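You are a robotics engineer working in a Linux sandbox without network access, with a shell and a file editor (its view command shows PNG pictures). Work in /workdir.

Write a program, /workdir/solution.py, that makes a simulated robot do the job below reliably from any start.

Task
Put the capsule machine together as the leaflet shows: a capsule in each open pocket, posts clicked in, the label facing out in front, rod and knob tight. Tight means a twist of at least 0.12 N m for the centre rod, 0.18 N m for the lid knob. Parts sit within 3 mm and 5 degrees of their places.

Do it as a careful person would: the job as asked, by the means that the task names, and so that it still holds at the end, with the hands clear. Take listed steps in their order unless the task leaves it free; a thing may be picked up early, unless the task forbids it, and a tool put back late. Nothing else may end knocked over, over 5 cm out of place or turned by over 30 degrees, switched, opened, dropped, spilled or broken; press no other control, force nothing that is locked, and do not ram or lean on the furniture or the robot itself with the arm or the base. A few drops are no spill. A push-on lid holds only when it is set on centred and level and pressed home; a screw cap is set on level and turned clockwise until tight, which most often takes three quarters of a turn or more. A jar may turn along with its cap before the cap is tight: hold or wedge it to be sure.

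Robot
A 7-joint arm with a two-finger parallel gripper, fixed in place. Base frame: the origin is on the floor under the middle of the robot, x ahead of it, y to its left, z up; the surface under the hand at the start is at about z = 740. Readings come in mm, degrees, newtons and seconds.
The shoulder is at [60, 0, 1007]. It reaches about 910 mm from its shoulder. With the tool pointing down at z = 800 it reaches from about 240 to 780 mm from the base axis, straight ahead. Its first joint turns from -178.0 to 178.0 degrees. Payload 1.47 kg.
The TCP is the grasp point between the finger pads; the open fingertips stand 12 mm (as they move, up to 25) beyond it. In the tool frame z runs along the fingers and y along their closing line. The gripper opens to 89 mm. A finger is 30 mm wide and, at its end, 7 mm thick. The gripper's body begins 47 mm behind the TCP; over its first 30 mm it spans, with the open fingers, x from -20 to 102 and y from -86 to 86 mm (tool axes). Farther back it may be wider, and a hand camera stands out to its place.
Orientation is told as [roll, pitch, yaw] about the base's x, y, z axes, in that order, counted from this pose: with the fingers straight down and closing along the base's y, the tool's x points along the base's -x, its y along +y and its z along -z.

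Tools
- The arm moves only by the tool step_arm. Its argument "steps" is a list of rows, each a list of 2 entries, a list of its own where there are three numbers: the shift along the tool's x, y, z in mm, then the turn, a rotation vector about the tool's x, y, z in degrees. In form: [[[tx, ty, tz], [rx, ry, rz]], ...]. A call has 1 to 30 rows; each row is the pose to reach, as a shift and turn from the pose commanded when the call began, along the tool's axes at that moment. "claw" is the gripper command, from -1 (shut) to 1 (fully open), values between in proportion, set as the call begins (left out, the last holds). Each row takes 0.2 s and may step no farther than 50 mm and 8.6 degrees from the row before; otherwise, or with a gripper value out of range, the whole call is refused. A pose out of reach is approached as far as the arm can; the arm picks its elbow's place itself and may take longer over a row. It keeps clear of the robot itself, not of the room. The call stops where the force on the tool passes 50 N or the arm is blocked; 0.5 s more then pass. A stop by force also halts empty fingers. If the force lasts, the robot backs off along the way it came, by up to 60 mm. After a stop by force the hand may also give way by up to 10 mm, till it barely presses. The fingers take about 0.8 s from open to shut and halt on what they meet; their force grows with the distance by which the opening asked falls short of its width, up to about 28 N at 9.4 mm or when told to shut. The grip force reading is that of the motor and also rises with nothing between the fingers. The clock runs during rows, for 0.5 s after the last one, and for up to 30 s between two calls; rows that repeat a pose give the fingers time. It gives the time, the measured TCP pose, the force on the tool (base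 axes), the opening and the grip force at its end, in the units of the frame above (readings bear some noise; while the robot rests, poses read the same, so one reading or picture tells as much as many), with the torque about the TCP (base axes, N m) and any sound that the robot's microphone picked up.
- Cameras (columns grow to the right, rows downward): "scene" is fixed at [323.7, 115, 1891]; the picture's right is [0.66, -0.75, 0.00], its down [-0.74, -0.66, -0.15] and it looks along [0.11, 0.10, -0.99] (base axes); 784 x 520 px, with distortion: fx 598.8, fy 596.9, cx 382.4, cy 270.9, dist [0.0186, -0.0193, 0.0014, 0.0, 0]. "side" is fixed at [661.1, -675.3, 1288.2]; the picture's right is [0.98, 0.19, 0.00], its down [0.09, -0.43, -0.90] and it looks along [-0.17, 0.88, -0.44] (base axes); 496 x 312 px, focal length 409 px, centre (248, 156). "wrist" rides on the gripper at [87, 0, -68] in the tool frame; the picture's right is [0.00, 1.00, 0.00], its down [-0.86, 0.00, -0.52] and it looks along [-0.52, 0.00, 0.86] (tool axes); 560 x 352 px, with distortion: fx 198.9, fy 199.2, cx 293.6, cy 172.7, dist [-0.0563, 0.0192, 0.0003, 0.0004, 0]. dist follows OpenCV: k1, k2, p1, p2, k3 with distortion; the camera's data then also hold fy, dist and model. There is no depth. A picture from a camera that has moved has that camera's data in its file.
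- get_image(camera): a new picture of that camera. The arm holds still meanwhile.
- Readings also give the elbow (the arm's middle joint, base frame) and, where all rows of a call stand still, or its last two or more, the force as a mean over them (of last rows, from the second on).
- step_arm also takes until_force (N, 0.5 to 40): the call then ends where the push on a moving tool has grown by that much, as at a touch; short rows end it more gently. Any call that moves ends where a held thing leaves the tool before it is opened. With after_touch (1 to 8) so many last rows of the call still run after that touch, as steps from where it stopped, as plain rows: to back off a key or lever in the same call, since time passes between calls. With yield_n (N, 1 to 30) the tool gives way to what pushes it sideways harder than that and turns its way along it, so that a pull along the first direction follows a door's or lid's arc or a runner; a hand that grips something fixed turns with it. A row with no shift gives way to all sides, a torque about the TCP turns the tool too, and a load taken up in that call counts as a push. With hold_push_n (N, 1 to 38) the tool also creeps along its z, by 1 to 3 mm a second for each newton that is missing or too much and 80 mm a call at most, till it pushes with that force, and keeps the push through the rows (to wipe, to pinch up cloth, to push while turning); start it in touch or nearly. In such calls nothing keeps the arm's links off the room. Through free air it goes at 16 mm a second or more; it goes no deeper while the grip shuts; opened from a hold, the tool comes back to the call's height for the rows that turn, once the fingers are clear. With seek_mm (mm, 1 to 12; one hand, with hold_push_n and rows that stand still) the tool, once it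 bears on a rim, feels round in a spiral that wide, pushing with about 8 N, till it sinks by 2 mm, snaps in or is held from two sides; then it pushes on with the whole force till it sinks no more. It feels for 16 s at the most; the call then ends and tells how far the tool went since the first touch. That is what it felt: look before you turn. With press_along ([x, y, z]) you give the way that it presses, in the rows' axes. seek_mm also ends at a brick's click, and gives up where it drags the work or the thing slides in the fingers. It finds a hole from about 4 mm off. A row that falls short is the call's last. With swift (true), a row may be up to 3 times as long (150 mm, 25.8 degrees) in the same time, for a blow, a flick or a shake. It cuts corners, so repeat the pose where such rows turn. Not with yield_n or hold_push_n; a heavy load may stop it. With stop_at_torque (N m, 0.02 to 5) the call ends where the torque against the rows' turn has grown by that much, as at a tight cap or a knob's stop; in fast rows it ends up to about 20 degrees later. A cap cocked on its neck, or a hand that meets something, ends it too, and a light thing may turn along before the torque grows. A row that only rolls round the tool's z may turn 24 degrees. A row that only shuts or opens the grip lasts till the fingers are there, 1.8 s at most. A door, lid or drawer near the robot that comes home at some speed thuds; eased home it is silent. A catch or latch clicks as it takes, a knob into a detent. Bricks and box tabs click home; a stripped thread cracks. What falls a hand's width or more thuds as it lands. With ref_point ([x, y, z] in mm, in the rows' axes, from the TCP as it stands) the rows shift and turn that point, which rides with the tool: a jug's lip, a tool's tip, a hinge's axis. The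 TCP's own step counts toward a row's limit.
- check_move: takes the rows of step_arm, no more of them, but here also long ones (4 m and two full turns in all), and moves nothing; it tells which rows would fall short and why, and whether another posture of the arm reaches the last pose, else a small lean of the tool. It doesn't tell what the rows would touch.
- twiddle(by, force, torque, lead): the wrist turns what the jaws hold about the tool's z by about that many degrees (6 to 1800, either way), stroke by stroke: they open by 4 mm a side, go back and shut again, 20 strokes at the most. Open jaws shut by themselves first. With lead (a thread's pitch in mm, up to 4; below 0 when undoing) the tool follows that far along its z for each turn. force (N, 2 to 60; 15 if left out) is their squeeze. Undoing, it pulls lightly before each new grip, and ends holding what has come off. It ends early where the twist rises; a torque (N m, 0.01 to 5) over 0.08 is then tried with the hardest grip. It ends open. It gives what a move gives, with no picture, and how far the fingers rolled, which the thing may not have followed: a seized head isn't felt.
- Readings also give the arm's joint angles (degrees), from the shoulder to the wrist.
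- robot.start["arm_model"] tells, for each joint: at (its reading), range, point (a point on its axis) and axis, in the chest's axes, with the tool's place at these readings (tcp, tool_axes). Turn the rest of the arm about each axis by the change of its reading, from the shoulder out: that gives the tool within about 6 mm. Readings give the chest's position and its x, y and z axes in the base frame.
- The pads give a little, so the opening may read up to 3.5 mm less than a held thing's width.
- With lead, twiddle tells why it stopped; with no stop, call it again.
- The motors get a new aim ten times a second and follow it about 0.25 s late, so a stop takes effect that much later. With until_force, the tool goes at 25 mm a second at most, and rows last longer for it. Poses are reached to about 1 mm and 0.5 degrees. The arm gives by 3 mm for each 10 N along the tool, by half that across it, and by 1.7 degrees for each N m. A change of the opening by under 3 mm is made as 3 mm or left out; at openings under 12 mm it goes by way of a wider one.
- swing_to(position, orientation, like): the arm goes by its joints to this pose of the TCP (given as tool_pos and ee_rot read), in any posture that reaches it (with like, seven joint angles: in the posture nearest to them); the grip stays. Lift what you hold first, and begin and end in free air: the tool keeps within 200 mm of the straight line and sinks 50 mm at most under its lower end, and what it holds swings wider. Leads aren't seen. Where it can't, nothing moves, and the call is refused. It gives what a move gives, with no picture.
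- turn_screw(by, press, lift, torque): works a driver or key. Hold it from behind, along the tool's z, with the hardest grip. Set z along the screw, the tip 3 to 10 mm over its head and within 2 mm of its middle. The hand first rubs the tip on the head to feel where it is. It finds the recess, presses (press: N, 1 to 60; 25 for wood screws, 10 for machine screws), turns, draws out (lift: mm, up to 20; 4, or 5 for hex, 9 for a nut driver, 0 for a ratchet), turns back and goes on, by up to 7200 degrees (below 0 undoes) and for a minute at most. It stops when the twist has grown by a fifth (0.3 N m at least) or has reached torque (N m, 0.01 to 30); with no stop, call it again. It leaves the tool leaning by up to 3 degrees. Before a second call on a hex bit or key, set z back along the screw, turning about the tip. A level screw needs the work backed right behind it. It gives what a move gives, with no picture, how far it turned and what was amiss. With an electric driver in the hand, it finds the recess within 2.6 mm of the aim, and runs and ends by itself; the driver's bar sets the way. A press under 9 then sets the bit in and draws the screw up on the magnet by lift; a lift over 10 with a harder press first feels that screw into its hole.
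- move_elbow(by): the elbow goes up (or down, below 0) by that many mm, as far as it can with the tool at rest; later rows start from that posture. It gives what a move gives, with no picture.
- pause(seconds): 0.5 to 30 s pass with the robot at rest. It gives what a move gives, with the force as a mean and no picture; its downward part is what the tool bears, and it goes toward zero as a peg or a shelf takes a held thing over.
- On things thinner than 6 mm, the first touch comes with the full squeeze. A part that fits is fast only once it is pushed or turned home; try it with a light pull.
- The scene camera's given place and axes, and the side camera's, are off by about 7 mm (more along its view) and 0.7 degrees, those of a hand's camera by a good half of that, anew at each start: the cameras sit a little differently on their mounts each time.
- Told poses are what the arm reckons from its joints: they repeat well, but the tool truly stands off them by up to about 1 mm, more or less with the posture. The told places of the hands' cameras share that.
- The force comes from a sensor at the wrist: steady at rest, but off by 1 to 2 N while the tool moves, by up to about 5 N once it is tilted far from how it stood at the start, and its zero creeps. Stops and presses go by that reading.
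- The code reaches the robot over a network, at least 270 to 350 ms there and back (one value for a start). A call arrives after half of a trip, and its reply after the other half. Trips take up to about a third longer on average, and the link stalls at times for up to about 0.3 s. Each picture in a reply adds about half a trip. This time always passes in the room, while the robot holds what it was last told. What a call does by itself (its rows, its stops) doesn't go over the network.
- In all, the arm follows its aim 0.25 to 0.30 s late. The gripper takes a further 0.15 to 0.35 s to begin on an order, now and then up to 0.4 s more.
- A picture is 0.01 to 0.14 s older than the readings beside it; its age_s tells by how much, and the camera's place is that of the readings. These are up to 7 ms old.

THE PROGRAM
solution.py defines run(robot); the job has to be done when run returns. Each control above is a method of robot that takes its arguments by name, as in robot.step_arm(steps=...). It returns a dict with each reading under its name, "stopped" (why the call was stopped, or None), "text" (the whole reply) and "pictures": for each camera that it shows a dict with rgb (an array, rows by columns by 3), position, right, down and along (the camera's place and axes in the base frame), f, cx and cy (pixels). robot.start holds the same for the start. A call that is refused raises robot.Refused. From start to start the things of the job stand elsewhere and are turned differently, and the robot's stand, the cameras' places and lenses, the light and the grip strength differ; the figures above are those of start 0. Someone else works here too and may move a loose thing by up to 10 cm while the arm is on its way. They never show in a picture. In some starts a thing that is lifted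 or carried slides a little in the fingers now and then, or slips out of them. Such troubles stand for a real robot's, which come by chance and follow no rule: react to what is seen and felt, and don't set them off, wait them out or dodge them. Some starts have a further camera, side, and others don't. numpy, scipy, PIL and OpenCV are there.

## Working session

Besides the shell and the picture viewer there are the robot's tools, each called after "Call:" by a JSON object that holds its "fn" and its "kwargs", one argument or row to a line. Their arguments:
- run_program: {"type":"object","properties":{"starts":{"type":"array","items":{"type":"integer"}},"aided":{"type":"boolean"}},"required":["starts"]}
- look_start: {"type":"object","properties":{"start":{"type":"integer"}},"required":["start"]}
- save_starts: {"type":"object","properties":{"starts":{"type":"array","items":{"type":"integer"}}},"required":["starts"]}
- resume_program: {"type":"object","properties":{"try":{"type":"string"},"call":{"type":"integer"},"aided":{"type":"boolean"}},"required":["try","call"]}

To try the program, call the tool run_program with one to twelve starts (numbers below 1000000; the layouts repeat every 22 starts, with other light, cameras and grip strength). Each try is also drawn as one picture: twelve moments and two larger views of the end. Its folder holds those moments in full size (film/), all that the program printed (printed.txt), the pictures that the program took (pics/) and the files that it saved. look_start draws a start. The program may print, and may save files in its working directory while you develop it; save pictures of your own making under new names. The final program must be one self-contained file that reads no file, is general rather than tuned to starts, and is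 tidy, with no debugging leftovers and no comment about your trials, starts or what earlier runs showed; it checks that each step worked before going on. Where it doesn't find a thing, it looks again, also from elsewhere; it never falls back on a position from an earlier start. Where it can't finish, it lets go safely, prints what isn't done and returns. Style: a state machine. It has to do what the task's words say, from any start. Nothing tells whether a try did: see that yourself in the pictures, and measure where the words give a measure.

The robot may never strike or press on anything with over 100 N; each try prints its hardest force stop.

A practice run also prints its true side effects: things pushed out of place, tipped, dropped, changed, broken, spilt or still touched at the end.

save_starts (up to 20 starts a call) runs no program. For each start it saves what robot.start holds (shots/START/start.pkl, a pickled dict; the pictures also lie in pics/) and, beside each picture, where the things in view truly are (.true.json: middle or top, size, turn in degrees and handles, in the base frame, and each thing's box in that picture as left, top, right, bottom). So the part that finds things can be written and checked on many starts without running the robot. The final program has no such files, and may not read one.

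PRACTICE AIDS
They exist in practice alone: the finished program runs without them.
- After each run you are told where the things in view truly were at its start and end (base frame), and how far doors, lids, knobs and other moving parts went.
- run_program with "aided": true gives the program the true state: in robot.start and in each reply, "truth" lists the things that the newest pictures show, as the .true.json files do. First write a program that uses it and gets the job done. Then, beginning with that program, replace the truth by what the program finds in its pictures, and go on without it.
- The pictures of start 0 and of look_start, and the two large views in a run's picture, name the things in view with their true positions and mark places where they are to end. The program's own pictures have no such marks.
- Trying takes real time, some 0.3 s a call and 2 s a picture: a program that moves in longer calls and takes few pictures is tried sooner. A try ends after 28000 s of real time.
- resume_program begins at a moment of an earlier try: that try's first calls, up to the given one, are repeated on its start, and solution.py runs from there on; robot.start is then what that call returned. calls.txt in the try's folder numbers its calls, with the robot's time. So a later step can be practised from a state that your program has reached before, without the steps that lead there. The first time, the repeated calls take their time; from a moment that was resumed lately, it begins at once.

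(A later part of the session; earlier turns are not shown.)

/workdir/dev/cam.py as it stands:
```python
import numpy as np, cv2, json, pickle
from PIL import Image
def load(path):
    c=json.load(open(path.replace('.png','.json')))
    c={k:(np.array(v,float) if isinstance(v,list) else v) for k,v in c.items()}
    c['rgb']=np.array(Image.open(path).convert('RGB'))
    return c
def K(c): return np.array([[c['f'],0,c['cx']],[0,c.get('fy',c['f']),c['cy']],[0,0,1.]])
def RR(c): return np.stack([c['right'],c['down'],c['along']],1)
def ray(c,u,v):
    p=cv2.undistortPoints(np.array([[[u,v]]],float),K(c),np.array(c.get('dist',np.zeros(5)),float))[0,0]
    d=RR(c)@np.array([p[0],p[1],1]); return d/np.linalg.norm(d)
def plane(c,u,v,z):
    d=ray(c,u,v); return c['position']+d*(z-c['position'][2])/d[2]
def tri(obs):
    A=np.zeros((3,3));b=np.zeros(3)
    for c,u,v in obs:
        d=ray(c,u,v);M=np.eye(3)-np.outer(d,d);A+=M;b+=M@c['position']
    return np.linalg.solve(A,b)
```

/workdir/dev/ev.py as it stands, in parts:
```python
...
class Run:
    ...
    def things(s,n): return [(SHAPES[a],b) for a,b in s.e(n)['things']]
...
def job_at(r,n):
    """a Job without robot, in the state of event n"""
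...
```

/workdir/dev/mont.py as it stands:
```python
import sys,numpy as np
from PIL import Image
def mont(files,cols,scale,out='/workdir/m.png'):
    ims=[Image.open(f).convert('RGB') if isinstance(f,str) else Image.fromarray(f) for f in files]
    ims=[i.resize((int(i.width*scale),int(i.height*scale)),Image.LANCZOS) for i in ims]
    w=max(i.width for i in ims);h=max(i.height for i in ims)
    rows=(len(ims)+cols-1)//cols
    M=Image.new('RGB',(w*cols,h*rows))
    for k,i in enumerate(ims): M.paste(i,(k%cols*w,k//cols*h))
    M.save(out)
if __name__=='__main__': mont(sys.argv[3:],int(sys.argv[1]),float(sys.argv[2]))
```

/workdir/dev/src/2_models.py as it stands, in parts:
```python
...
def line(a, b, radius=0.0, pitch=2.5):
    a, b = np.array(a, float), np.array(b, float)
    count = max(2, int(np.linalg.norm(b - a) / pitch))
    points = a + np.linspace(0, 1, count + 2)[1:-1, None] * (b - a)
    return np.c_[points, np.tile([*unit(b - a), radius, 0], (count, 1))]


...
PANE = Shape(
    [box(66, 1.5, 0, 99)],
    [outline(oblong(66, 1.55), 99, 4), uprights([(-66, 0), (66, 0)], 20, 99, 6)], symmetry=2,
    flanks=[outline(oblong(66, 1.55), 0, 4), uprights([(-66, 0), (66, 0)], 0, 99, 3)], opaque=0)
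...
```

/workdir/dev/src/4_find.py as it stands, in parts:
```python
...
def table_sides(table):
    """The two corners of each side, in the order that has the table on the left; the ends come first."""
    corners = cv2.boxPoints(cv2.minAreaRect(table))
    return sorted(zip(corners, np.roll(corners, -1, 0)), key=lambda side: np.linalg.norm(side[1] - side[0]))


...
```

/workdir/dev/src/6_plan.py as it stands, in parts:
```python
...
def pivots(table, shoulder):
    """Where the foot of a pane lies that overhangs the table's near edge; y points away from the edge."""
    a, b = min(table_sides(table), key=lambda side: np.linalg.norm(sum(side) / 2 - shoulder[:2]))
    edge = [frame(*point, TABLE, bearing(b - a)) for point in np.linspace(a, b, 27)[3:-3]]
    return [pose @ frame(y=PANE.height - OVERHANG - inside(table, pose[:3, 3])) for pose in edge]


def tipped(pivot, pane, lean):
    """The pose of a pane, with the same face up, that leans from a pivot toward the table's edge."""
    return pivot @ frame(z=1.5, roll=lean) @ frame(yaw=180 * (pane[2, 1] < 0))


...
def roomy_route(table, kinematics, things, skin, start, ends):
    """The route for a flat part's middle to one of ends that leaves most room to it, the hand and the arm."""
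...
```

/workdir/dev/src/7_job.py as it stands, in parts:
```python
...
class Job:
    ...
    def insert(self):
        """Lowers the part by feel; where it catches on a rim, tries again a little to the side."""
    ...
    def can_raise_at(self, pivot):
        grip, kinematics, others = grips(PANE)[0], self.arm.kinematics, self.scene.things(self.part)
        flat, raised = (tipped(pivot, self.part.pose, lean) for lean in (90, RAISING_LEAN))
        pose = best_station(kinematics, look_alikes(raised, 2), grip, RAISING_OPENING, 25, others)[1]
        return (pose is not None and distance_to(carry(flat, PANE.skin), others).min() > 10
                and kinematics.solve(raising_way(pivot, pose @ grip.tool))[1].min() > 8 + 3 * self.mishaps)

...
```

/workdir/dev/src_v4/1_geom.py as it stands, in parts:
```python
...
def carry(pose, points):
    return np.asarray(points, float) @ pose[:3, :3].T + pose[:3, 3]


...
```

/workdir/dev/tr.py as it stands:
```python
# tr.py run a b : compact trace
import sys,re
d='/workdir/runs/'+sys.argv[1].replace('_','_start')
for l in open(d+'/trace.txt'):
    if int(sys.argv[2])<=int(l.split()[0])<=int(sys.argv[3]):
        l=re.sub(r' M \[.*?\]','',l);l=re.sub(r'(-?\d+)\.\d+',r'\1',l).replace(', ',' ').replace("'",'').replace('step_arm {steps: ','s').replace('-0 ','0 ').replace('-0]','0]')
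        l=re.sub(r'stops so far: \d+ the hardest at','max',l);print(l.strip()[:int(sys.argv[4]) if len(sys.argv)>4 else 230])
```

```bash
cd /workdir; cat dev/src/5_arm.py dev/src/6_plan.py; cat dev/t13.py
```

```text
# ---------------------------------------------------------------- the arm

WIDE_OPEN = 88.8
TRAVEL_ROOM = 30.0
UNREACHED = -999.0


class Setback(Exception):
    """A step did not go as it should."""


class Kinematics:
    """The arm's joints, for many poses at a time."""

    def __init__(self, start):
        model = start["arm_model"]
        chest, tool = np.eye(4), np.eye(4)
        chest[:3] = np.c_[np.transpose(start["chest axes"]), start["chest position"]]
        tool[:3] = np.c_[np.transpose(model["tool_axes"]), model["tcp"]]
        self.tool = chest @ tool
        self.rest, self.limits = np.array(model["at"]), np.array(model["range"])
        self.points = carry(chest, model["point"])
        self.axes = unit(np.array(model["axis"]) @ chest[:3, :3].T)
        self.shoulder = self.points[0]

    def azimuth(self, point):
        return bearing(point - self.shoulder)

    def forward(self, joints):
        """Tool poses, and a point and the direction of each joint's axis."""
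        turn, shift = np.tile(np.eye(3), (len(joints), 1, 1)), np.zeros((len(joints), 3))
        points, axes = [], []
        for point, axis, angles in zip(self.points, self.axes, (joints - self.rest).T):
            points.append(turn @ point + shift)
            axes.append(turn @ axis)
            turn = turn @ Rotation.from_rotvec(np.outer(angles, axis), degrees=True).as_matrix()
            shift = points[-1] - turn @ point
        poses = np.tile(np.eye(4), (len(joints), 1, 1))
        poses[:, :3, :3], poses[:, :3, 3] = turn, shift
        return poses @ self.tool, np.stack(points, 1), np.stack(axes, 1)

    def solve(self, poses):
        """Joint angles with the elbow up, and how many degrees they keep from their limits."""
        poses = np.array(poses)
        joints = np.tile([0.0, 20, 0, 100, 0, 60, 0], (len(poses), 1))
        joints[:, 0] = self.azimuth(poses[:, :3, 3] - 200 * poses[:, :3, 2])
        yaws = np.arctan2(-poses[:, 1, 0] - poses[:, 0, 1], poses[:, 1, 1] - poses[:, 0, 0])
        joints[:, 6] = (joints[:, 0] - np.degrees(yaws)) % 360 - 180
        free = [0, 1, 3, 4, 5, 6]
        for _ in range(25):
            now, points, axes = self.forward(joints)
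            turn = Rotation.from_matrix(poses[:, :3, :3] @ now[:, :3, :3].transpose(0, 2, 1)).as_rotvec()
            miss = np.c_[(poses - now)[:, :3, 3] / 300, turn]
            if abs(miss).max() < 1e-3:
                break
            slopes = np.dstack([np.cross(axes, now[:, None, :3, 3] - points) / 300, axes])[:, free]
            stiffness = slopes @ slopes.transpose(0, 2, 1) + 1e-4 * np.eye(6)
            step = np.degrees(np.linalg.solve(stiffness, slopes @ miss[..., None])[..., 0])
            joints[:, free] += step / np.maximum(abs(step).max(1, keepdims=True) / 20, 1)
            joints[:, 3] = np.maximum(joints[:, 3], 28)
        joints[:, 6] = (joints[:, 6] + 180) % 360 - 180
        low, high = self.limits.T.copy()
        low[1], high[3] = -38, 170    # short of the robot's body
        low[[3, 5]] = 33, 2           # and of a stretched elbow and wrist
        margin = np.minimum(joints - low, high - joints).min(1) - 2
        return joints, np.where(abs(miss).max(1) < 3e-3, margin, UNREACHED)

    def room(self, joints, things):
        """Distance from the wrist and the forearm to things and to the table."""
        _, points, axes = self.forward(joints)
        wrist, flange = points[:, 5], points[:, 6]
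        middles = np.stack([*(wrist - k * axes[:, 4] for k in range(0, 300, 60)),
                            *(flange - k * axes[:, 6] for k in (0, 50, 100)),
                            *(wrist + k * axes[:, 5] for k in (-40, 40))], 1)
        return np.minimum(distance_to(middles, things), middles[..., 2] - TABLE).min(1) - 55


def joint_path(first, last):
    return np.linspace(first, last, int(abs((last - first) * [3, 2, 1, 2, 1, 1, 1]).max() / 7) + 2)


def room_for(points, tools, things):
    """For each tool pose, the distance from points that ride on it to things and to the table."""
    tools = np.array(tools)
    moved = points @ tools[:, :3, :3].transpose(0, 2, 1) + tools[:, None, :3, 3]
    return np.minimum(distance_to(moved, things, TRAVEL_ROOM + 5), moved[..., 2] - TABLE).min(1)


class Arm:
    def __init__(self, robot):
        self.robot = robot
        self.kinematics = Kinematics(robot.start)
        self.gripped = 0.0    # the width of the part that is being carried
        self.sounds = ""
        self.is_wary = False    # things may not be where they are believed to be
        self.take_note(robot.start)
        self.aim = self.pose    # the commanded pose, from which rows count
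        self.camera = Camera()
        self.camera.mount = inverse(self.pose) @ Picture(robot.start["pictures"]["wrist"], self.camera).told

    def take_note(self, reply):
        self.reply = reply
        self.pose = frame(*reply["tool_pos"], *reply["ee_rot"][::-1]) @ POINT_DOWN
        self.joints = np.array(reply["joint angles"])
        self.opening = reply["gripper_width"]
        self.stopped = reply["stopped"] or ""
        self.sounds += " ".join(line for line in reply["text"].splitlines() if line.startswith("heard"))
        if self.gripped and ("left the tool" in self.stopped or self.opening < 0.4 * self.gripped):
            self.gripped, self.aim = 0.0, self.pose
            raise Setback("it slipped out of the fingers")

    def picture(self):
        return Picture(self.robot.get_image(camera="wrist")["pictures"]["wrist"], self.camera, self.opening)

    def follow(self, poses, opening=None, **options):
        """Goes through poses and tells whether it got to the last without being stopped."""
        if opening is not None:
            options["claw"] = float(np.clip(2 * opening / WIDE_OPEN - 1, -1, 1))
        for first in range(0, len(poses), 30):
            changes = [inverse(self.aim) @ pose for pose in poses[first:first + 30]]
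            rows = [[change[:3, 3].round(3).tolist(), turn_of(change).round(3).tolist()] for change in changes]
            self.take_note(self.robot.step_arm(steps=rows, **options))
            self.aim = self.aim @ changes[-1]
            distance, angle = gap(self.aim, self.pose)
            if self.stopped or "hold_push_n" in options or distance > 5 or angle > 3:
                self.aim = self.pose
                return False
        return True

    def move(self, target, step=25.0, **options):
        return self.follow(between(self.aim, target, step, 6), **options)

    def set_jaws(self, opening):
        self.follow([self.aim], opening)

    def call(self, control, **arguments):
        self.take_note(getattr(self.robot, control)(**arguments))
        self.aim = self.pose

    def torque_about(self, axis):
        """The torque on the tool about the upright line through a pose."""
        lever = (self.pose - axis)[:3, 3] / 1000
        return self.reply["moment"][2] + np.cross(lever, self.reply["ft_force"])[2]

    def swing(self, joints, target):
        """Goes by the joints, in legs short enough to stay near the straight line."""
        legs = int(abs(joints[0] - self.joints[0]) // 70) + 1
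        stations = np.linspace(self.joints, joints, legs + 1)[1:]
        for station, pose in zip(stations, [*self.kinematics.forward(stations)[0][:-1], target]):
            try:
                self.call("swing_to", position=pose[:3, 3].tolist(), orientation=angles_of(pose @ POINT_DOWN),
                          like=station.tolist())
            except self.robot.Refused:
                return False
            if self.stopped or gap(pose, self.pose)[0] > 8:
                return False
            self.aim = pose
        return True

    def glide(self, joints, target):
        """Goes the way of a swing, but gently, row by row."""
        first = self.posture_at(self.aim)
        poses = [*self.kinematics.forward(joint_path(first, joints))[0][1:-1], target]
        return self.follow([row for a, b in zip([self.aim, *poses], poses) for row in between(a, b, 35, 8)])

    def lift_elbow(self):
        """Long runs of rows can leave the elbow low at one side, where the arm moves poorly."""
        usual, margin = self.kinematics.solve([self.pose])
        now, high = self.kinematics.forward(np.vstack([self.joints, usual]))[1][:, 3, 2]
        if margin[0] > UNREACHED and high > now + 15:
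            self.call("move_elbow", by=high - now)

    def posture_at(self, pose):
        """Joint angles for a pose near the present one."""
        (joints,), (margin,) = self.kinematics.solve([pose])
        joints[6] += 360 * np.round((self.joints[6] - joints[6]) / 360)
        return joints if margin > UNREACHED and abs(joints - self.joints).max() < 75 else self.joints

    def raised(self, pose, level):
        """A pose lifted to a level and drawn in as far as the reach demands, with its joints."""
        inward = -heading(self.kinematics.azimuth(pose[:3, 3]))
        lift = max(level - pose[2, 3], 0)
        poses = [shifted(pose, lift * UP + k * inward) for k in np.r_[0:lift + 11:10, -10:-60:-10]]
        joints, margin = self.kinematics.solve(poses)
        reached = margin > np.clip(self.kinematics.solve([pose])[1][0] - 2, UNREACHED, -1)
        first = np.argmax(reached)
        return (poses[first], joints[first]) if reached[first] else (None, None)

    def rise_to(self, level):
        pose = self.raised(self.aim, min(level, TABLE + 450))[0]
        if pose is not None:
            self.move(pose)
        self.lift_elbow()

    def travel(self, target, things, load=np.zeros((0, 3))):
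        """Goes to a pose over the things, as low as leaves room for the arm, the hand and its load."""
        skin = hand(self.opening).skin
        points = np.vstack([skin, load])

        def is_free(riders, a, b, wanted):
            room = room_for(riders, [a, *between(a, b, 15, 5)], things)
            return room.min() > min(room[0], room[-1], wanted) - 1.5

        distance, angle = gap(self.aim, target)
        if distance < 120 and angle < 30 and is_free(points, self.aim, target, 15):
            near = abs(self.kinematics.solve([target])[0][0, 6] - self.joints[6]) < 90
            if near and self.move(target):
                return
        for level in min(self.aim[2, 3], target[2, 3]) + np.arange(0, 450, 25):
            start, (end, last) = self.raised(self.aim, level)[0], self.raised(target, level)
            if start is None or end is None:
                continue
            path = joint_path(self.posture_at(start), last)
            if (self.kinematics.room(path, things).min() > 15
                    and room_for(points, self.kinematics.forward(path)[0], things).min() > TRAVEL_ROOM
                    and is_free(skin, end, target, 0)):
                break
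        else:
            self.rise_to(self.aim[2, 3] + 80)
            raise Setback("there is no free way for the arm")
        if gap(self.aim, start)[0] > 1 and not self.move(start, 35):
            raise Setback(f"the arm was stopped as it rose: {self.stopped}")
        usual, other = (self.glide, self.swing) if self.gripped else (self.swing, self.glide)
        if not usual(last, end) and ("force" in self.stopped or "blocked" in self.stopped or not other(last, end)):
            raise Setback(f"the arm was stopped on its way: {self.stopped}")
        self.lift_elbow()
        care = {"until_force": 15} if self.is_wary else {}
        if gap(end, target)[0] > 0.1 and not self.move(target, **care):
            raise Setback(f"the arm was stopped as it came down: {self.stopped}")

    def viewpoint(self, point, distance, yaw, things, pitches=(0, 20, 40, 55, 70), unlike=()):
        """A free pose that aims the camera at a point, as near to a yaw as may be and unlike some pictures."""
        options = sorted(itertools.product(range(-180, 180, 15), pitches),
                         key=lambda option: abs(option[0]) + 0.8 * abs(option[1] - pitches[0]))
        sight = frame(*carry(self.camera.mount, [0, -0.1 * distance, distance]))
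        points = hand(WIDE_OPEN).skin
        for rise in (0, 50, 100, 160):
            poses = [frame(*(point + rise * UP), yaw + turn, pitch) @ POINT_DOWN @ inverse(sight)
                     for turn, pitch in options]
            for pose, joints, margin in zip(poses, *self.kinematics.solve(poses)):
                if (margin > 3 and joints[3] < 158 and self.kinematics.room(joints[None], things)[0] > 20
                        and room_for(points, [pose], things)[0] > 20
                        and (rise > 100 or all(gap(pose @ self.camera.mount, p.pose)[0] > 60 for p in unlike))):
                    return pose
        raise Setback("there is no place to look from")

    def look_at(self, point, distance, yaw, things, **options):
        self.travel(self.viewpoint(point, distance, yaw, things, **options), things)
        return self.picture()


# ---------------------------------------------------------------- choosing a grip

class Handling:
    """How a shape is gripped and set in."""

    def __init__(self, widths, floor, catches, holds=(), handle=(0, 0), draw=25, proud=0.0, torque=None):
        self.widths = widths      # the width between the jaws for each yaw of the hand, the best first
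        self.floor = floor        # how low on the standing part the fingertips go
        self.catches = catches    # heights over its place at which it may catch on a rim
        self.holds = holds        # point, yaw and width of further grips, for when it lies awkwardly
        self.handle = handle      # where on it the fingers meet
        self.draw = draw          # how far it is first lifted straight up
        self.proud = proud        # how high it stands before it is clicked or screwed home
        self.torque = torque      # the twist, in N m, from which on it is tight


HANDLING = {
    DRAWER: Handling({0: 6, 90: 31.6}, 52, (90, 6), [((0, 0, 62), 0, 6), ((0, 0, 60), 90, 31.6),
                                                     ((0, 0, 18), 90, 38.4)]),
    MECHANISM: Handling({0: 28.6, 180: 28.6}, 41, (58, 50),
                        [((0, 2, 45), 0, 28.6), ((0, 2, 7), 0, 28.6), ((0, 0, 32), 90, 59), ((0, -10, 35), 90, 60)],
                        handle=(0, 2)),
    DECK: Handling({yaw: 20 for yaw in range(0, 360, 90)}, 8, (6,)),
    WHEEL: Handling({0: 29}, 13, (23,)),
    BRUSH: Handling({90: 6, 270: 6, 0: 35.4, 180: 35.4}, 22, (13,),
                    [((2, 0, 30), 0, 35.4), ((0, 0, 17.7), 90, 37.8), ((12, 50, 7), 0, 13), ((12, -50, 7), 0, 13)],
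                    handle=(2, 0)),
    CAPSULE: Handling({0: 29.5}, 13.5, (10,), [((0, 0, z), 0, 29.5 if z > 18 else 31) for z in (8, 12, 16, 19)]),
    ROD: Handling({0: 7.5}, 132, (58, 51, 37), [((0, 0, 92), 0, 7), ((0, 0, 71), 0, 22)], draw=55, proud=6.3, torque=0.12),
    POST: Handling({0: 18}, 86, (12,), [((0, 0, z), 0, 18) for z in (95, 60, 35)], proud=2.0),
    PANE: Handling({0: 3, 180: 3}, 75, (100,),
                   [((x, 0, z), 0, 3) for x, z in [(0, 88), (-50, 88), (50, 88), *oblong(56, 12, y=44)]]),
    LID: Handling({yaw: 38 for yaw in range(0, 180, 36)}, 13.5, (38, 7)),
    KNOB: Handling({0: 28}, 4, (12.4,), [((0, 0, z), 0, 28) for z in (7, 11, 15)], proud=4.4, torque=0.18),
}


class Grip:
    """The hand at a hold on a part, with the point of the pads that lies aside and inset from their tip."""

    def __init__(self, shape, hold, width, aside=0.0, inset=0.0, cost=0.0):
        self.width, self.cost = width, cost
        self.wide, self.loose = (width + 11 + 3 * (width > 4), max(width + 7, 14)) if width else (0, 0)
        self.pinch = frame(aside, 0, tip_length(width) - inset)
        self.tool = hold @ POINT_DOWN @ inverse(self.pinch)
        points = carry(inverse(self.tool), shape.skin)
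        self.depth = tip_length(width) - points[abs(points[:, 0]) < 25, 2].min()


@lru_cache(maxsize=None)
def grips(shape):
    """All grips that keep the hand clear of the part itself, the most trusted first."""
    handling, found = HANDLING[shape], []
    inset = min(15, (shape.height - handling.floor) / 2)
    tilts = [0] if shape is CAPSULE else range(-60, 61, 5)
    for tilt, (yaw, width) in itertools.product(tilts, handling.widths.items()):
        aside = (15 - inset) * min(1, abs(tilt) / 25)    # a leaning finger holds with its lower corner
        height = handling.floor + heading(abs(tilt)) @ [inset, 15 - aside, 0]
        cost = 0.15 * abs(tilt) + 2 * (tilt != 0) + 4 * (width != next(iter(handling.widths.values())))
        found.append(Grip(shape, frame(*handling.handle, height, yaw, tilt), width, -np.sign(tilt) * aside, inset, cost))
    for (point, yaw, width), turn, tilt, (aside, inset) in itertools.product(
            handling.holds, (0, 180), range(-135, 136, 15), [(0, 13), (0, 7), (0, 3), (-9, 6), (9, 6)]):
        if not turn or shape in (MECHANISM, BRUSH, PANE):
            cost = 12 + 0.05 * abs(tilt) + 0.2 * abs(aside) - 0.3 * inset + 8 * (inset < 5)
            found.append(Grip(shape, frame(*point, yaw + turn, tilt), width, aside, inset, cost))
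    clear = [grip for grip in found if shape.distance(carry(grip.tool, hand(grip.wide).skin)).min() > 0.3
             and hand(grip.width + 2).distance(carry(inverse(grip.tool), shape.skin)).min() > 0]
    return sorted(clear, key=lambda grip: grip.cost)


def look_alikes(pose, symmetry):
    if not symmetry and tilt_of(pose) > 3:    # start a round thing from where its y axis is level
        pose = pose @ frame(yaw=np.degrees(np.arctan2(pose[2, 1], pose[2, 0])))
    return [pose @ frame(yaw=turn) for turn in np.arange(0, 360, 360 / (symmetry or 24))]


def best_station(kinematics, poses, grip, opening, rise, things):
    """Of a part's poses, the one that leaves most room to the hand as it holds, lifts and backs off."""
    best = -np.inf, None
    points = np.vstack([hand(opening).skin, hand(grip.width).skin[::3]])
    tools = np.array(poses) @ grip.tool
    poses = np.array(poses)[(tools[:, 2, :3] @ points.T).min(1) + tools[:, 2, 3] > TABLE + 0.5]
    if not len(poses):
        return best
    paths = np.stack([*(frame(z=k * rise) @ poses @ grip.tool for k in (0, 0.5, 1)),
                      *(poses @ grip.tool @ frame(z=-k * (grip.depth + 20)) for k in (0.3, 0.6, 1))], 1)
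    joints, margins = kinematics.solve(paths.reshape(-1, 4, 4))
    for pose, path, angles, margin in zip(poses, paths, joints.reshape(-1, 6, 7), margins.reshape(-1, 6)):
        if margin.min() < -1.5 or np.ptp(angles[:, 6]) > 90:
            continue
        ease = np.interp(margin.min(), [-1.5, 3, 20], [-6, 0.5, 4]) - 0.005 * abs(angles[0, 6])
        if ease + 8 > best[0] and room_for(points, path[:1], things)[0] > 0.5:
            room = min(room_for(points, path, things).min(), kinematics.room(angles, things).min() - 15, 8)
            if room > 0.5 and ease + room_worth(room) > best[0]:
                best = ease + room_worth(room), pose
    return best


def room_worth(room):
    return np.interp(room, [0, 2, 8], [-4, 4, 8])


def choose_grip(kinematics, shape, options, sources, targets, rise, things):
    """Of some grips, the one that serves best at both ends, with its source and target."""
    best = -np.inf, None
    for grip in options:
        if best[1] and grip.cost > min(best[1][0].cost + 10, 24 - best[0]):
            break
        taking, source = best_station(kinematics, sources, grip, grip.wide, HANDLING[shape].draw, things)
        if taking + 12 - grip.cost > best[0]:
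            giving, target = best_station(kinematics, targets, grip, grip.loose, rise, things)
            if taking + giving - grip.cost > best[0]:
                best = taking + giving - grip.cost, (grip, source, target)
    return best[1]


def free_spots(table, shoulder, things, near, count=3):
    """Points on the table with much room round them, in easy reach and not far from a point."""
    grid = table_grid(table, 25, 80)
    room = distance_to(grid + 10 * UP, things, 130)
    reach = np.linalg.norm((grid - shoulder)[:, :2], axis=1)
    worth = room - 0.08 * np.linalg.norm(grid - near, axis=1) - 0.5 * np.maximum(abs(reach - 560) - 70, 0)
    spots = []
    for _ in range(count):
        spots.append(grid[worth.argmax()])
        worth[np.linalg.norm(grid - spots[-1], axis=1) < 100] = -np.inf
    return spots


def laid_on(shape, point, attitude):
    """The pose in which a part with this attitude rests on a point."""
    points = carry(attitude, shape.skin)
    return shifted(attitude, point - [*points[:, :2].mean(0), points[:, 2].min()])


def flattened(shape, pose, things):
    """The nearest pose in which a part rests level on one of its sides."""
    side = max((*pose[:3, :3].T, *-pose[:3, :3].T), key=lambda axis: axis[2])
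    turn = twist([0, 0, 0, *Rotation.align_vectors([UP], [side])[0].as_rotvec(degrees=True)])
    return laid_on(shape, grounded([carry(pose, shape.skin).mean(0)], things)[0], turn @ pose)


def fingertips_on(shape):
    """The shut fingers set on a part's top, upright or leaning on one corner."""
    return [Grip(shape, frame(0, 0, shape.height, yaw, tilt), 0, -15 * np.sign(tilt))
            for tilt in sorted(range(-40, 41, 5), key=abs) for yaw in (0, 180)]


# ---------------------------------------------------------------- sliding a part
# A pane that lies flat is wider than the jaws open. So it is slid part way over the table's edge,
# where one pad gets under it and tips it up about its foot till both fingers get round it.

OVERHANG = 28.0
RAISING_LEAN = 45.0
RAISING_OPENING = 34.0
RAISING_WAY = [(116, 15), (112, -7), (88, -8.5), (83, 10)]    # distance and elevation of the lower pad's tip


def pivots(table, shoulder):
    """Where the foot of a pane lies that overhangs the table's near edge; y points away from the edge."""
    a, b = min(table_sides(table), key=lambda side: np.linalg.norm(sum(side) / 2 - shoulder[:2]))
    edge = [frame(*point, TABLE, bearing(b - a)) for point in np.linspace(a, b, 27)[3:-3]]
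    return [pose @ frame(y=PANE.height - OVERHANG - inside(table, pose[:3, 3])) for pose in edge]


def tipped(pivot, pane, lean):
    """The pose of a pane, with the same face up, that leans from a pivot toward the table's edge."""
    return pivot @ frame(z=1.5, roll=lean) @ frame(yaw=180 * (pane[2, 1] < 0))


def raising_way(pivot, tool):
    """Poses of the hand that lead its lower pad round and under a pane's edge, and on to tool."""
    pad = carry(tool, [0, -np.sign(tool[2, 1]) * RAISING_OPENING / 2, tip_length(RAISING_OPENING)])
    return [*(shifted(tool, carry(pivot @ frame(roll=-elevation), [0, -distance, 0]) - pad)
              for distance, elevation in RAISING_WAY), tool]


def roomy_route(table, kinematics, things, skin, start, ends):
    """The route for a flat part's middle to one of ends that leaves most room to it, the hand and the arm."""
    grid = np.vstack([start, *ends, table_grid(table, 20, 25)])
    points = grid[:, None] + thinned(skin, 100) - start
    points[..., 2] = TABLE + 3
    reach = np.linalg.norm((grid - kinematics.shoulder)[:, :2], axis=1)
    joints = kinematics.solve([frame(*point) @ POINT_DOWN for point in grid])[0]
    room = np.min([distance_to(points, things, 25).min(1), [inside(table, point) / 2 for point in grid],
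                   distance_to(grid + 120 * UP, things) - 45, kinematics.room(joints, things),
                   (reach - 200) / 2, (780 - reach) / 2], 0)
    steps = cdist(grid[:, :2], grid[:, :2])
    weights = (steps < 46) * (steps + 1) * (1 + (np.maximum(25 - room, 0) / 8) ** 4)
    costs, before = dijkstra(weights, indices=0, return_predecessors=True)
    route = [1 + np.argmin(costs[1:len(ends) + 1])]
    while before[route[-1]] >= 0:
        route.append(before[route[-1]])
    return grid[route[::-1]]


def sliding_moves(route, turn=0.0):
    """Moves that take a part along a route and turn it at the end. As it turns it goes round in small
    circles, since the table then holds it back less."""
    corners = [frame(*point[:2]) for point in route]
    corners += [frame(*(route[-1] + 12 * heading(15 * yaw))[:2], yaw=yaw)
                for yaw in np.linspace(0, turn, int(abs(turn) / 2.5))]
    way = [pose for a, b in zip(corners, corners[1:]) for pose in between(a, b, 12, 5)]
    return np.array([corners[0], *way]) @ inverse(corners[0])


def pressing_way(kinematics, moves, point, opening, things):
    """Tool poses that keep the fingertips on a point of a sliding part, for as many of its moves as may be."""
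    best = -np.inf, []
    for tilt, yaw in itertools.product((0, 25, -25, 45, -45), range(0, 360, 30 if opening else 15)):
        tools = moves @ frame(*point, yaw, tilt) @ POINT_DOWN @ frame(15 * np.sign(tilt), 0, -tip_length(opening))
        joints, margins = kinematics.solve(tools)
        if margins[:5].min() < 0:
            continue
        room = np.minimum(room_for(hand(opening).skin, frame(z=10) @ tools, things), kinematics.room(joints, things) - 12)
        is_free = (margins > 0) & (room > np.clip(room[0] - 1, 2, 10))
        count = np.argmin([*is_free & (abs(np.diff(joints[:, 6], prepend=joints[0, 6])) < 90), False])
        worth = count - 0.2 * abs(tilt) + 0.5 * min(room[0], 12) + 0.2 * min(margins[0], 10)
        best = (worth, tools[:count]) if count >= min(len(moves), 5) and worth > best[0] else best
    return best[1]


def hindrance(skin, moves, things):
    """How many of a sliding part's moves lead through things, tall ones above all."""
    points, total = np.array([carry(move, thinned(skin, 80)) for move in moves]), 0
    for height, weight in ((3, 1), (28, 5)):
        points[..., 2] = TABLE + height
        total += weight * (distance_to(points, things, 5).min(1) < 3).sum()
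    return total
# replay the flat-pane plans of a batch with perfect drags, the early parts being in the machine
import sys;sys.path.insert(0,'/workdir/dev')
from ev import *
import ev
ev.log=lambda *a:None
for s in sys.argv[1:]:
  r=Run(s.replace('_','_start'));seen=set()
  for e in r.ev:
    if e['tag']=='confirm' and 'pane' in e['part'] and e['part'] not in seen and e['fits'] and abs(e['fits'][0][1][2,1])>.7:
      seen.add(e['part']);j=job_at(r,e['n']);sc=j.scene;p=j.part;p.pose=e['fits'][0][1];K=j.arm.kinematics
      for o in sc.parts[:sc.parts.index(p)]: o.seated=True
      out=f'{s} {p.name} {carry(p.pose,PANE.middle).round()}'
      if len(seen)==1: out+=f' fence {distance_to(sc.rack.pose[None,:3,3],[(o.shape,o.pose) for o in sc.everything[-2:]],999)[0]:.0f}'
      def drag(options,top,opening,push):
          global out
          tools=next(filter(len,(pressing_way(K,m,top,opening,sc.things(p)) for m in options)),None)
          if tools is None: out+=' none';return False
          out+=f' {len(tools)}/{len(options[0])}'+('' if opening else 's');p.pose=tools[-1]@inverse(tools[0])@p.pose
          if distance_to(carry(p.pose,PANE.middle)[None]*[1,1,0]+[0,0,745],sc.things(p))[0]>30: p.pose=flattened(PANE,p.pose,[])
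          return True
      j.drag=drag
      for k in range(7):
          try:
              st=j.slide_pane()
              if st==j.raise_pane: out+=f' RAISE at az {K.azimuth(p.pose[:3,3]):.0f} r {np.linalg.norm((p.pose[:3,3]-K.shoulder)[:2]):.0f}';break
              st()
          except Setback as t:
              if 'slid' not in str(t): out+=' '+str(t);break
      print(out,flush=True)
```

```bash
cd /workdir; time python3 dev/t13.py 031_102; ls runs/031_start102 | head; cat dev/ev.py; cat dev/debug.py
```

```text
031_102 plain pane 1 [561. -54. 744.] fence 388 32/32 22/48 5/27 none 7/7s 8/30 none 7/7s 8/30
031_102 plain pane 3 [459. 167. 765.] 58/58 20/46 5/27 none 7/7s 8/30 none 7/7s 8/30
calls.txt
cp019.pkl
cp037.pkl
cp130.pkl
cp197.pkl
cp253.pkl
cp284.pkl
cp314.pkl
cp576.pkl
cp606.pkl
import glob,sys,json,time,pickle
exec('\n'.join(open(f).read() for f in sorted(glob.glob('/workdir/dev/src/*.py'))))
exec(open('/workdir/dev/debug.py').read())
print=_print
def log(s,*a): print(s)
from cam import load
from mont import mont
np.set_printoptions(precision=2,suppress=True,linewidth=200)
class Run:
    def __init__(s,name):
        s.d=glob.glob(f'/workdir/runs/{name}' if '_' in name else f'/workdir/runs/{name}_*')[0];s.ev=pickle.load(open(s.d+'/ev.pkl','rb'))
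        s.files=sorted(glob.glob(s.d+'/pics/*wrist.png'));s.pos=np.array([json.load(open(f[:-3]+'json'))['position'] for f in s.files])
        s.cam=Camera(s.ev[0]['mount']);s.cam.correction=s.ev[-1]['corr']
    def e(s,n): return [e for e in s.ev if e['n']==n][-1]
    def pic(s,n):
        e=s.e(n);i=np.linalg.norm(s.pos-e['told'][:3,3],axis=1).argmin();return Picture(load(s.files[i]),s.cam,e['opening'])
    def raw(s,i,o=88.8): return Picture(load(s.files[i]),s.cam,o)
    def things(s,n): return [(SHAPES[a],b) for a,b in s.e(n)['things']]
    def cp(s,i=0): return {p['name']:p for p in pickle.load(open(sorted(glob.glob(s.d+'/cp*.pkl'))[i],'rb'))['parts']}
def ortho(p,pose,x0,x1,y0,y1,k=6):
    X,Y=np.meshgrid(np.arange(x0,x1,1/k),np.arange(y1,y0,-1/k));px=p.project(carry(pose,np.dstack([X,Y,0*X]))).astype(np.float32)
    im=np.clip(cv2.remap(p.rgb,px[...,0],px[...,1],cv2.INTER_CUBIC)*125,0,255).astype(np.uint8)
    for x in range(-200,200,10):
        for y in range(-200,300,10):
            if x0<x<x1 and y0<y<y1: cv2.circle(im,(int((x-x0)*k),int((y1-y)*k)),2 if x%50==0 and y%50==0 else 1,(255,0,255),-1)
    return im
def job_at(r,n):
    """a Job without robot, in the state of event n"""
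    e=r.e(n);cps=sorted(glob.glob(r.d+'/cp*.pkl'),key=lambda f:int(f.split('cp')[-1][:-4]))
    st=pickle.load(open([f for f in cps if int(f.split('cp')[-1][:-4])<n][-1],'rb'))
    j=Job.__new__(Job);j.scene=sc=Scene();j.arm=a=Arm.__new__(Arm);a.kinematics=Kinematics.__new__(Kinematics);vars(a.kinematics).update(st['kin']);a.camera=r.cam
    sc.table=e['table'];j.random=np.random.default_rng(0);j.decoys=[];j.setbacks=j.mishaps=0;j.misfit=False
    for p in sc.everything:
        d=[d for d in (e.get('parts') or st['parts']) if d['name']==p.name][0];vars(p).update({k:v for k,v in d.items() if k not in('place','symmetry')})
    for a_,b in table_sides(sc.table)[:2]:
        sc.everything.append(Part('surroundings',SURROUNDINGS));sc.everything[-1].pose=frame(*(a_+b)/2,TABLE,bearing(b-a_)-90)
    j.part=[p for p in sc.parts if p.name==e['part']][0]
    if 'parts' not in e:
        L=[p for p in sc.everything if p.pose is not None and p is not j.part]
        if len(L)==len(e['things']):
            for p,(a_,b) in zip(L,e['things']): p.pose=b
    return j
def group(r,n,tag):
    """pictures logged with one log line"""
    i=[k for k,e in enumerate(r.ev) if e['n']==n and e['tag']==tag][0];ns=[n]
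    while i>0 and r.ev[i-1]['tag']==tag and len(ns)<{'search':6,'confirm':3}.get(tag,2) and abs(r.ev[i-1]['n']-ns[0])<7: i-=1;ns.insert(0,r.ev[i]['n'])
    return [r.pic(k) for k in ns]


# ---- debug
import pickle,re,time,traceback,base64,zlib
SHAPES={k:v for k,v in list(globals().items()) if isinstance(v,Shape)}
NAME={id(v):k for k,v in SHAPES.items()}
class Spy:
    def __init__(s,robot): s.r=robot; s.n=0; s.clock=0; s.start=robot.start; s.Refused=robot.Refused
    def __getattr__(s,k):
        def f(**kw):
            s.n+=1; r=getattr(s.r,k)(**kw); s.truth=r.get('truth'); s.clock=r.get('clock',s.clock)
            if k!='get_image':
                TRACE.append(f"{s.n} {k} { {a:(b if a!='steps' else (len(b),b[-1])) for a,b in kw.items() if a not in('like','position','orientation')} } -> t {r.get('clock')} {r.get('tool_pos')} {r.get('ee_rot')} F {r.get('ft_force')} M {r.get('moment')} w {r.get('gripper_width')} q {r.get('joint angles')} {extra(r)}")
                if 'heard' in r['text'] or (r['stopped'] and 'as was asked' not in r['stopped']): log('  ! '+k+' '+extra(r))
            return r
        return f
TRACE=[];SPY=None;EV=[]
def extra(r):
    skip=('clock','tool_pos','ee_rot','ft_force','moment','gripper_','joint angles','elbow','chest','joints allow')
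    return ' | '.join(l for l in r['text'].split('\n') if not l.startswith(skip)).replace('the force on the tool changed by as much as was asked','TOUCH').replace("; the commanded pose now lies on the row's line, as far along as the tool got",'')
def show(p):
    e=angles_of(p)
    return '['+' '.join(f'{v:.1f}' for v in p[:3,3])+' / '+' '.join(f'{v:.1f}' for v in e)+']'
def overlay(p,fits,k=2):
    im=cv2.resize(np.clip(p.rgb*125,0,255).astype(np.uint8),None,fx=k,fy=k,interpolation=cv2.INTER_CUBIC)
    for (sh,pose),c in zip(fits,itertools.cycle([(0,255,0),(0,255,255),(255,0,255)])):
        pts=visible_edges(p,sh,pose)[0];px=p.project(carry(pose,pts));px=px[p.lookup(p.clear,px)>0]
        for u,v in (px+.5)*k-.5: im[int(round(v)),int(round(u))]=c
    return im
def log(s,pictures=(),fits=()):
    LOG.append(f'{SPY.n}@{SPY.clock:.0f} {s}'.replace('np.float64','').replace('np.float32',''))
    for p in pictures:
        n=getattr(p,'n',0)
        cv2.imwrite(f'o{n:03d}_{s.split()[0]}.jpg',overlay(p,fits)[...,::-1],[1,93,cv2.IMWRITE_JPEG_SAMPLING_FACTOR,cv2.IMWRITE_JPEG_SAMPLING_FACTOR_444])
        EV.append(dict(n=n,tag=s.split()[0],part=JOB.part and JOB.part.name,told=p.told,opening=p.opening,mount=p.camera.mount,corr=p.camera.correction,fits=[(NAME.get(id(a)),b) for a,b in fits],things=[(NAME.get(id(a)),b) for a,b in JOB.scene.things(JOB.part)],held=getattr(JOB,'held',None),parts=[{k:v for k,v in vars(q).items() if k not in('shape','base')} for q in JOB.scene.everything],last_seen=JOB.last_seen,table=JOB.scene.table,truth=getattr(p,'truth',None),pinch=getattr(getattr(JOB,'grip',None),'pinch',None)))
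_pic=Arm.picture
def _p(s):
    p=_pic(s);p.n=SPY.n;p.truth=SPY.truth;return p
Arm.picture=_p
def checkpoint(job):
    sc=job.scene
    st=dict(parts=[{k:v for k,v in vars(p).items() if k not in('shape','base')} for p in sc.everything],table=sc.table,kin=vars(job.arm.kinematics),cam=vars(job.arm.camera),aim=job.arm.aim,reply={k:v for k,v in job.arm.reply.items() if k not in('pictures','truth')},n=SPY.n)
    pickle.dump(st,open(f'cp{SPY.n:03d}.pkl','wb'))
    if ONLY is not None: sc.parts.sort(key=lambda p: not any(o in p.name for o in ONLY))
    nxt=next((p for p in sc.parts if not p.done),None)
    if ONLY is not None and nxt and not any(o in nxt.name for o in ONLY): raise StopIteration
_fin=Job.finish
def _finish(s):
    if SKIP and s.part is not None and s.part.shape not in (DECK,WHEEL,ROD,LID):
        log('SKIPPED '+s.part.name);s.part.seated=False;return s.next_part
    return _fin(s)
Job.finish=_finish
def debug_run(robot):
    global SPY,JOB
    SPY=Spy(robot);t0=time.process_time()
    try:
        if RESUME:
            st=pickle.loads(zlib.decompress(base64.b64decode(RESUME)));SPY.n=st['n']
            SPY.start=SPY.get_image(camera='scene')
            def init(a,robot):
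                a.robot=robot;a.gripped=0.0;a.sounds='';a.kinematics=Kinematics.__new__(Kinematics);vars(a.kinematics).update(st['kin']);a.camera=Camera();vars(a.camera).update(st['cam']);a.take_note(robot.pause(seconds=0.5));a.aim=st['aim'] if gap(st['aim'],a.pose)[0]<2 else a.pose
            Arm.__init__=init
            JOB=Job(SPY);JOB.scene.table=st['table'] if 'table' in st else st['job']['table']
            for p in JOB.scene.everything:
                d=[d for d in st['parts'] if d['name']==p.name][0];vars(p).update({k:v for k,v in d.items() if k not in('place','symmetry')})
                if d.get('fitted'): p.seated=p.done=True
            JOB.survey=JOB.next_part
        else: JOB=Job(SPY)
        JOB.run()
    except StopIteration: pass
    except Exception: LOG.append(traceback.format_exc());_print(LOG[-1])
    print(f'END calls {SPY.n} clock {SPY.clock:.0f} cpu {time.process_time()-t0:.0f}')
    open('trace.txt','w').write('\n'.join(TRACE));open('log.txt','w').write('\n'.join(LOG));pickle.dump(EV,open('ev.pkl','wb'))
LOG=[];_print=print
def print(s): LOG.append(s);_print(s[:110])
real	0m39.428s
user	0m41.565s
sys	0m1.074s
```

```bash
cd /workdir; ls shots/36 shots/36/pics; ls runs | tail -20
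```

```text
shots/36:
pics
start.pkl

shots/36/pics:
000_scene.json
000_scene.png
000_scene.true.json
000_side.json
000_side.png
000_side.true.json
000_wrist.json
000_wrist.png
000_wrist.true.json
030_start43
030_start44
030_start47
030_start55
030_start60
030_start62
030_start71
030_start78
031_start100
031_start101
031_start102
031_start103
031_start104
031_start105
031_start106
031_start107
031_start108
031_start109
031_start110
031_start111
```

```bash
cd /workdir; cat > dev/t14.py <<'E'
# top view of flat-pane plans
import sys;sys.path.insert(0,'/workdir/dev')
from ev import *
import ev
ev.log=lambda *a:None
def P(p): return (int(450-p[1]*.6),int(620-p[0]*.6))
ims=[]
for s in sys.argv[1:]:
  r=Run(s.replace('_','_start'))
  for e in r.ev:
    if e['tag']=='confirm' and 'pane' in e['part'] and e['fits'] and abs(e['fits'][0][1][2,1])>.7:
      j=job_at(r,e['n']);sc=j.scene;p=j.part;p.pose=e['fits'][0][1];K=j.arm.kinematics
      for o in sc.parts[:sc.parts.index(p)]: o.seated=True
      im=np.full((700,800,3),255,np.uint8)
      for a,b in table_sides(sc.table): cv2.line(im,P(a),P(b),(0,150,0),2)
      cv2.circle(im,P(K.shoulder),8,(0,0,0),-1)
      for rr in (300,400,700): cv2.circle(im,P(K.shoulder),int(rr*.6),(200,200,200),1)
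      for sh,pose in sc.things(p):
          for q in carry(pose,sh.skin): cv2.circle(im,P(q),1,(0,0,200),-1)
      for q in carry(p.pose,PANE.skin): cv2.circle(im,P(q),1,(200,0,0),-1)
      pv=pivots(sc.table,K.shoulder);ok=[j.can_raise_at(v) for v in pv]
      for v,k in zip(pv,ok): cv2.circle(im,P(v[:3,3]),4,(0,200,0) if k else (120,120,120),-1)
      ends=[carry(tipped(v,p.pose,90),PANE.middle) for v,k in zip(pv,ok) if k]
      route=roomy_route(sc.table,K,sc.things(p),carry(p.pose,PANE.skin),carry(p.pose,PANE.middle),ends)
      for a,b in zip(route,route[1:]): cv2.line(im,P(a),P(b),(200,0,200),2)
      cv2.putText(im,s,(10,30),0,1,(0,0,0),2);ims.append(im);break
while len(ims)%3: ims.append(ims[0]*0)
cv2.imwrite('/workdir/m.png',cv2.resize(np.vstack([np.hstack(ims[i:i+3]) for i in range(0,len(ims),3)]),None,fx=.65,fy=.65,interpolation=cv2.INTER_AREA))
E
time python3 dev/t14.py 031_102 031_108 031_106 031_100 031_111 031_104; python3 dev/tr.py 031_111 1 2000 250 | grep -i "robot's body" | head
```

```text
real	0m7.583s
user	0m7.719s
sys	0m0.449s
```

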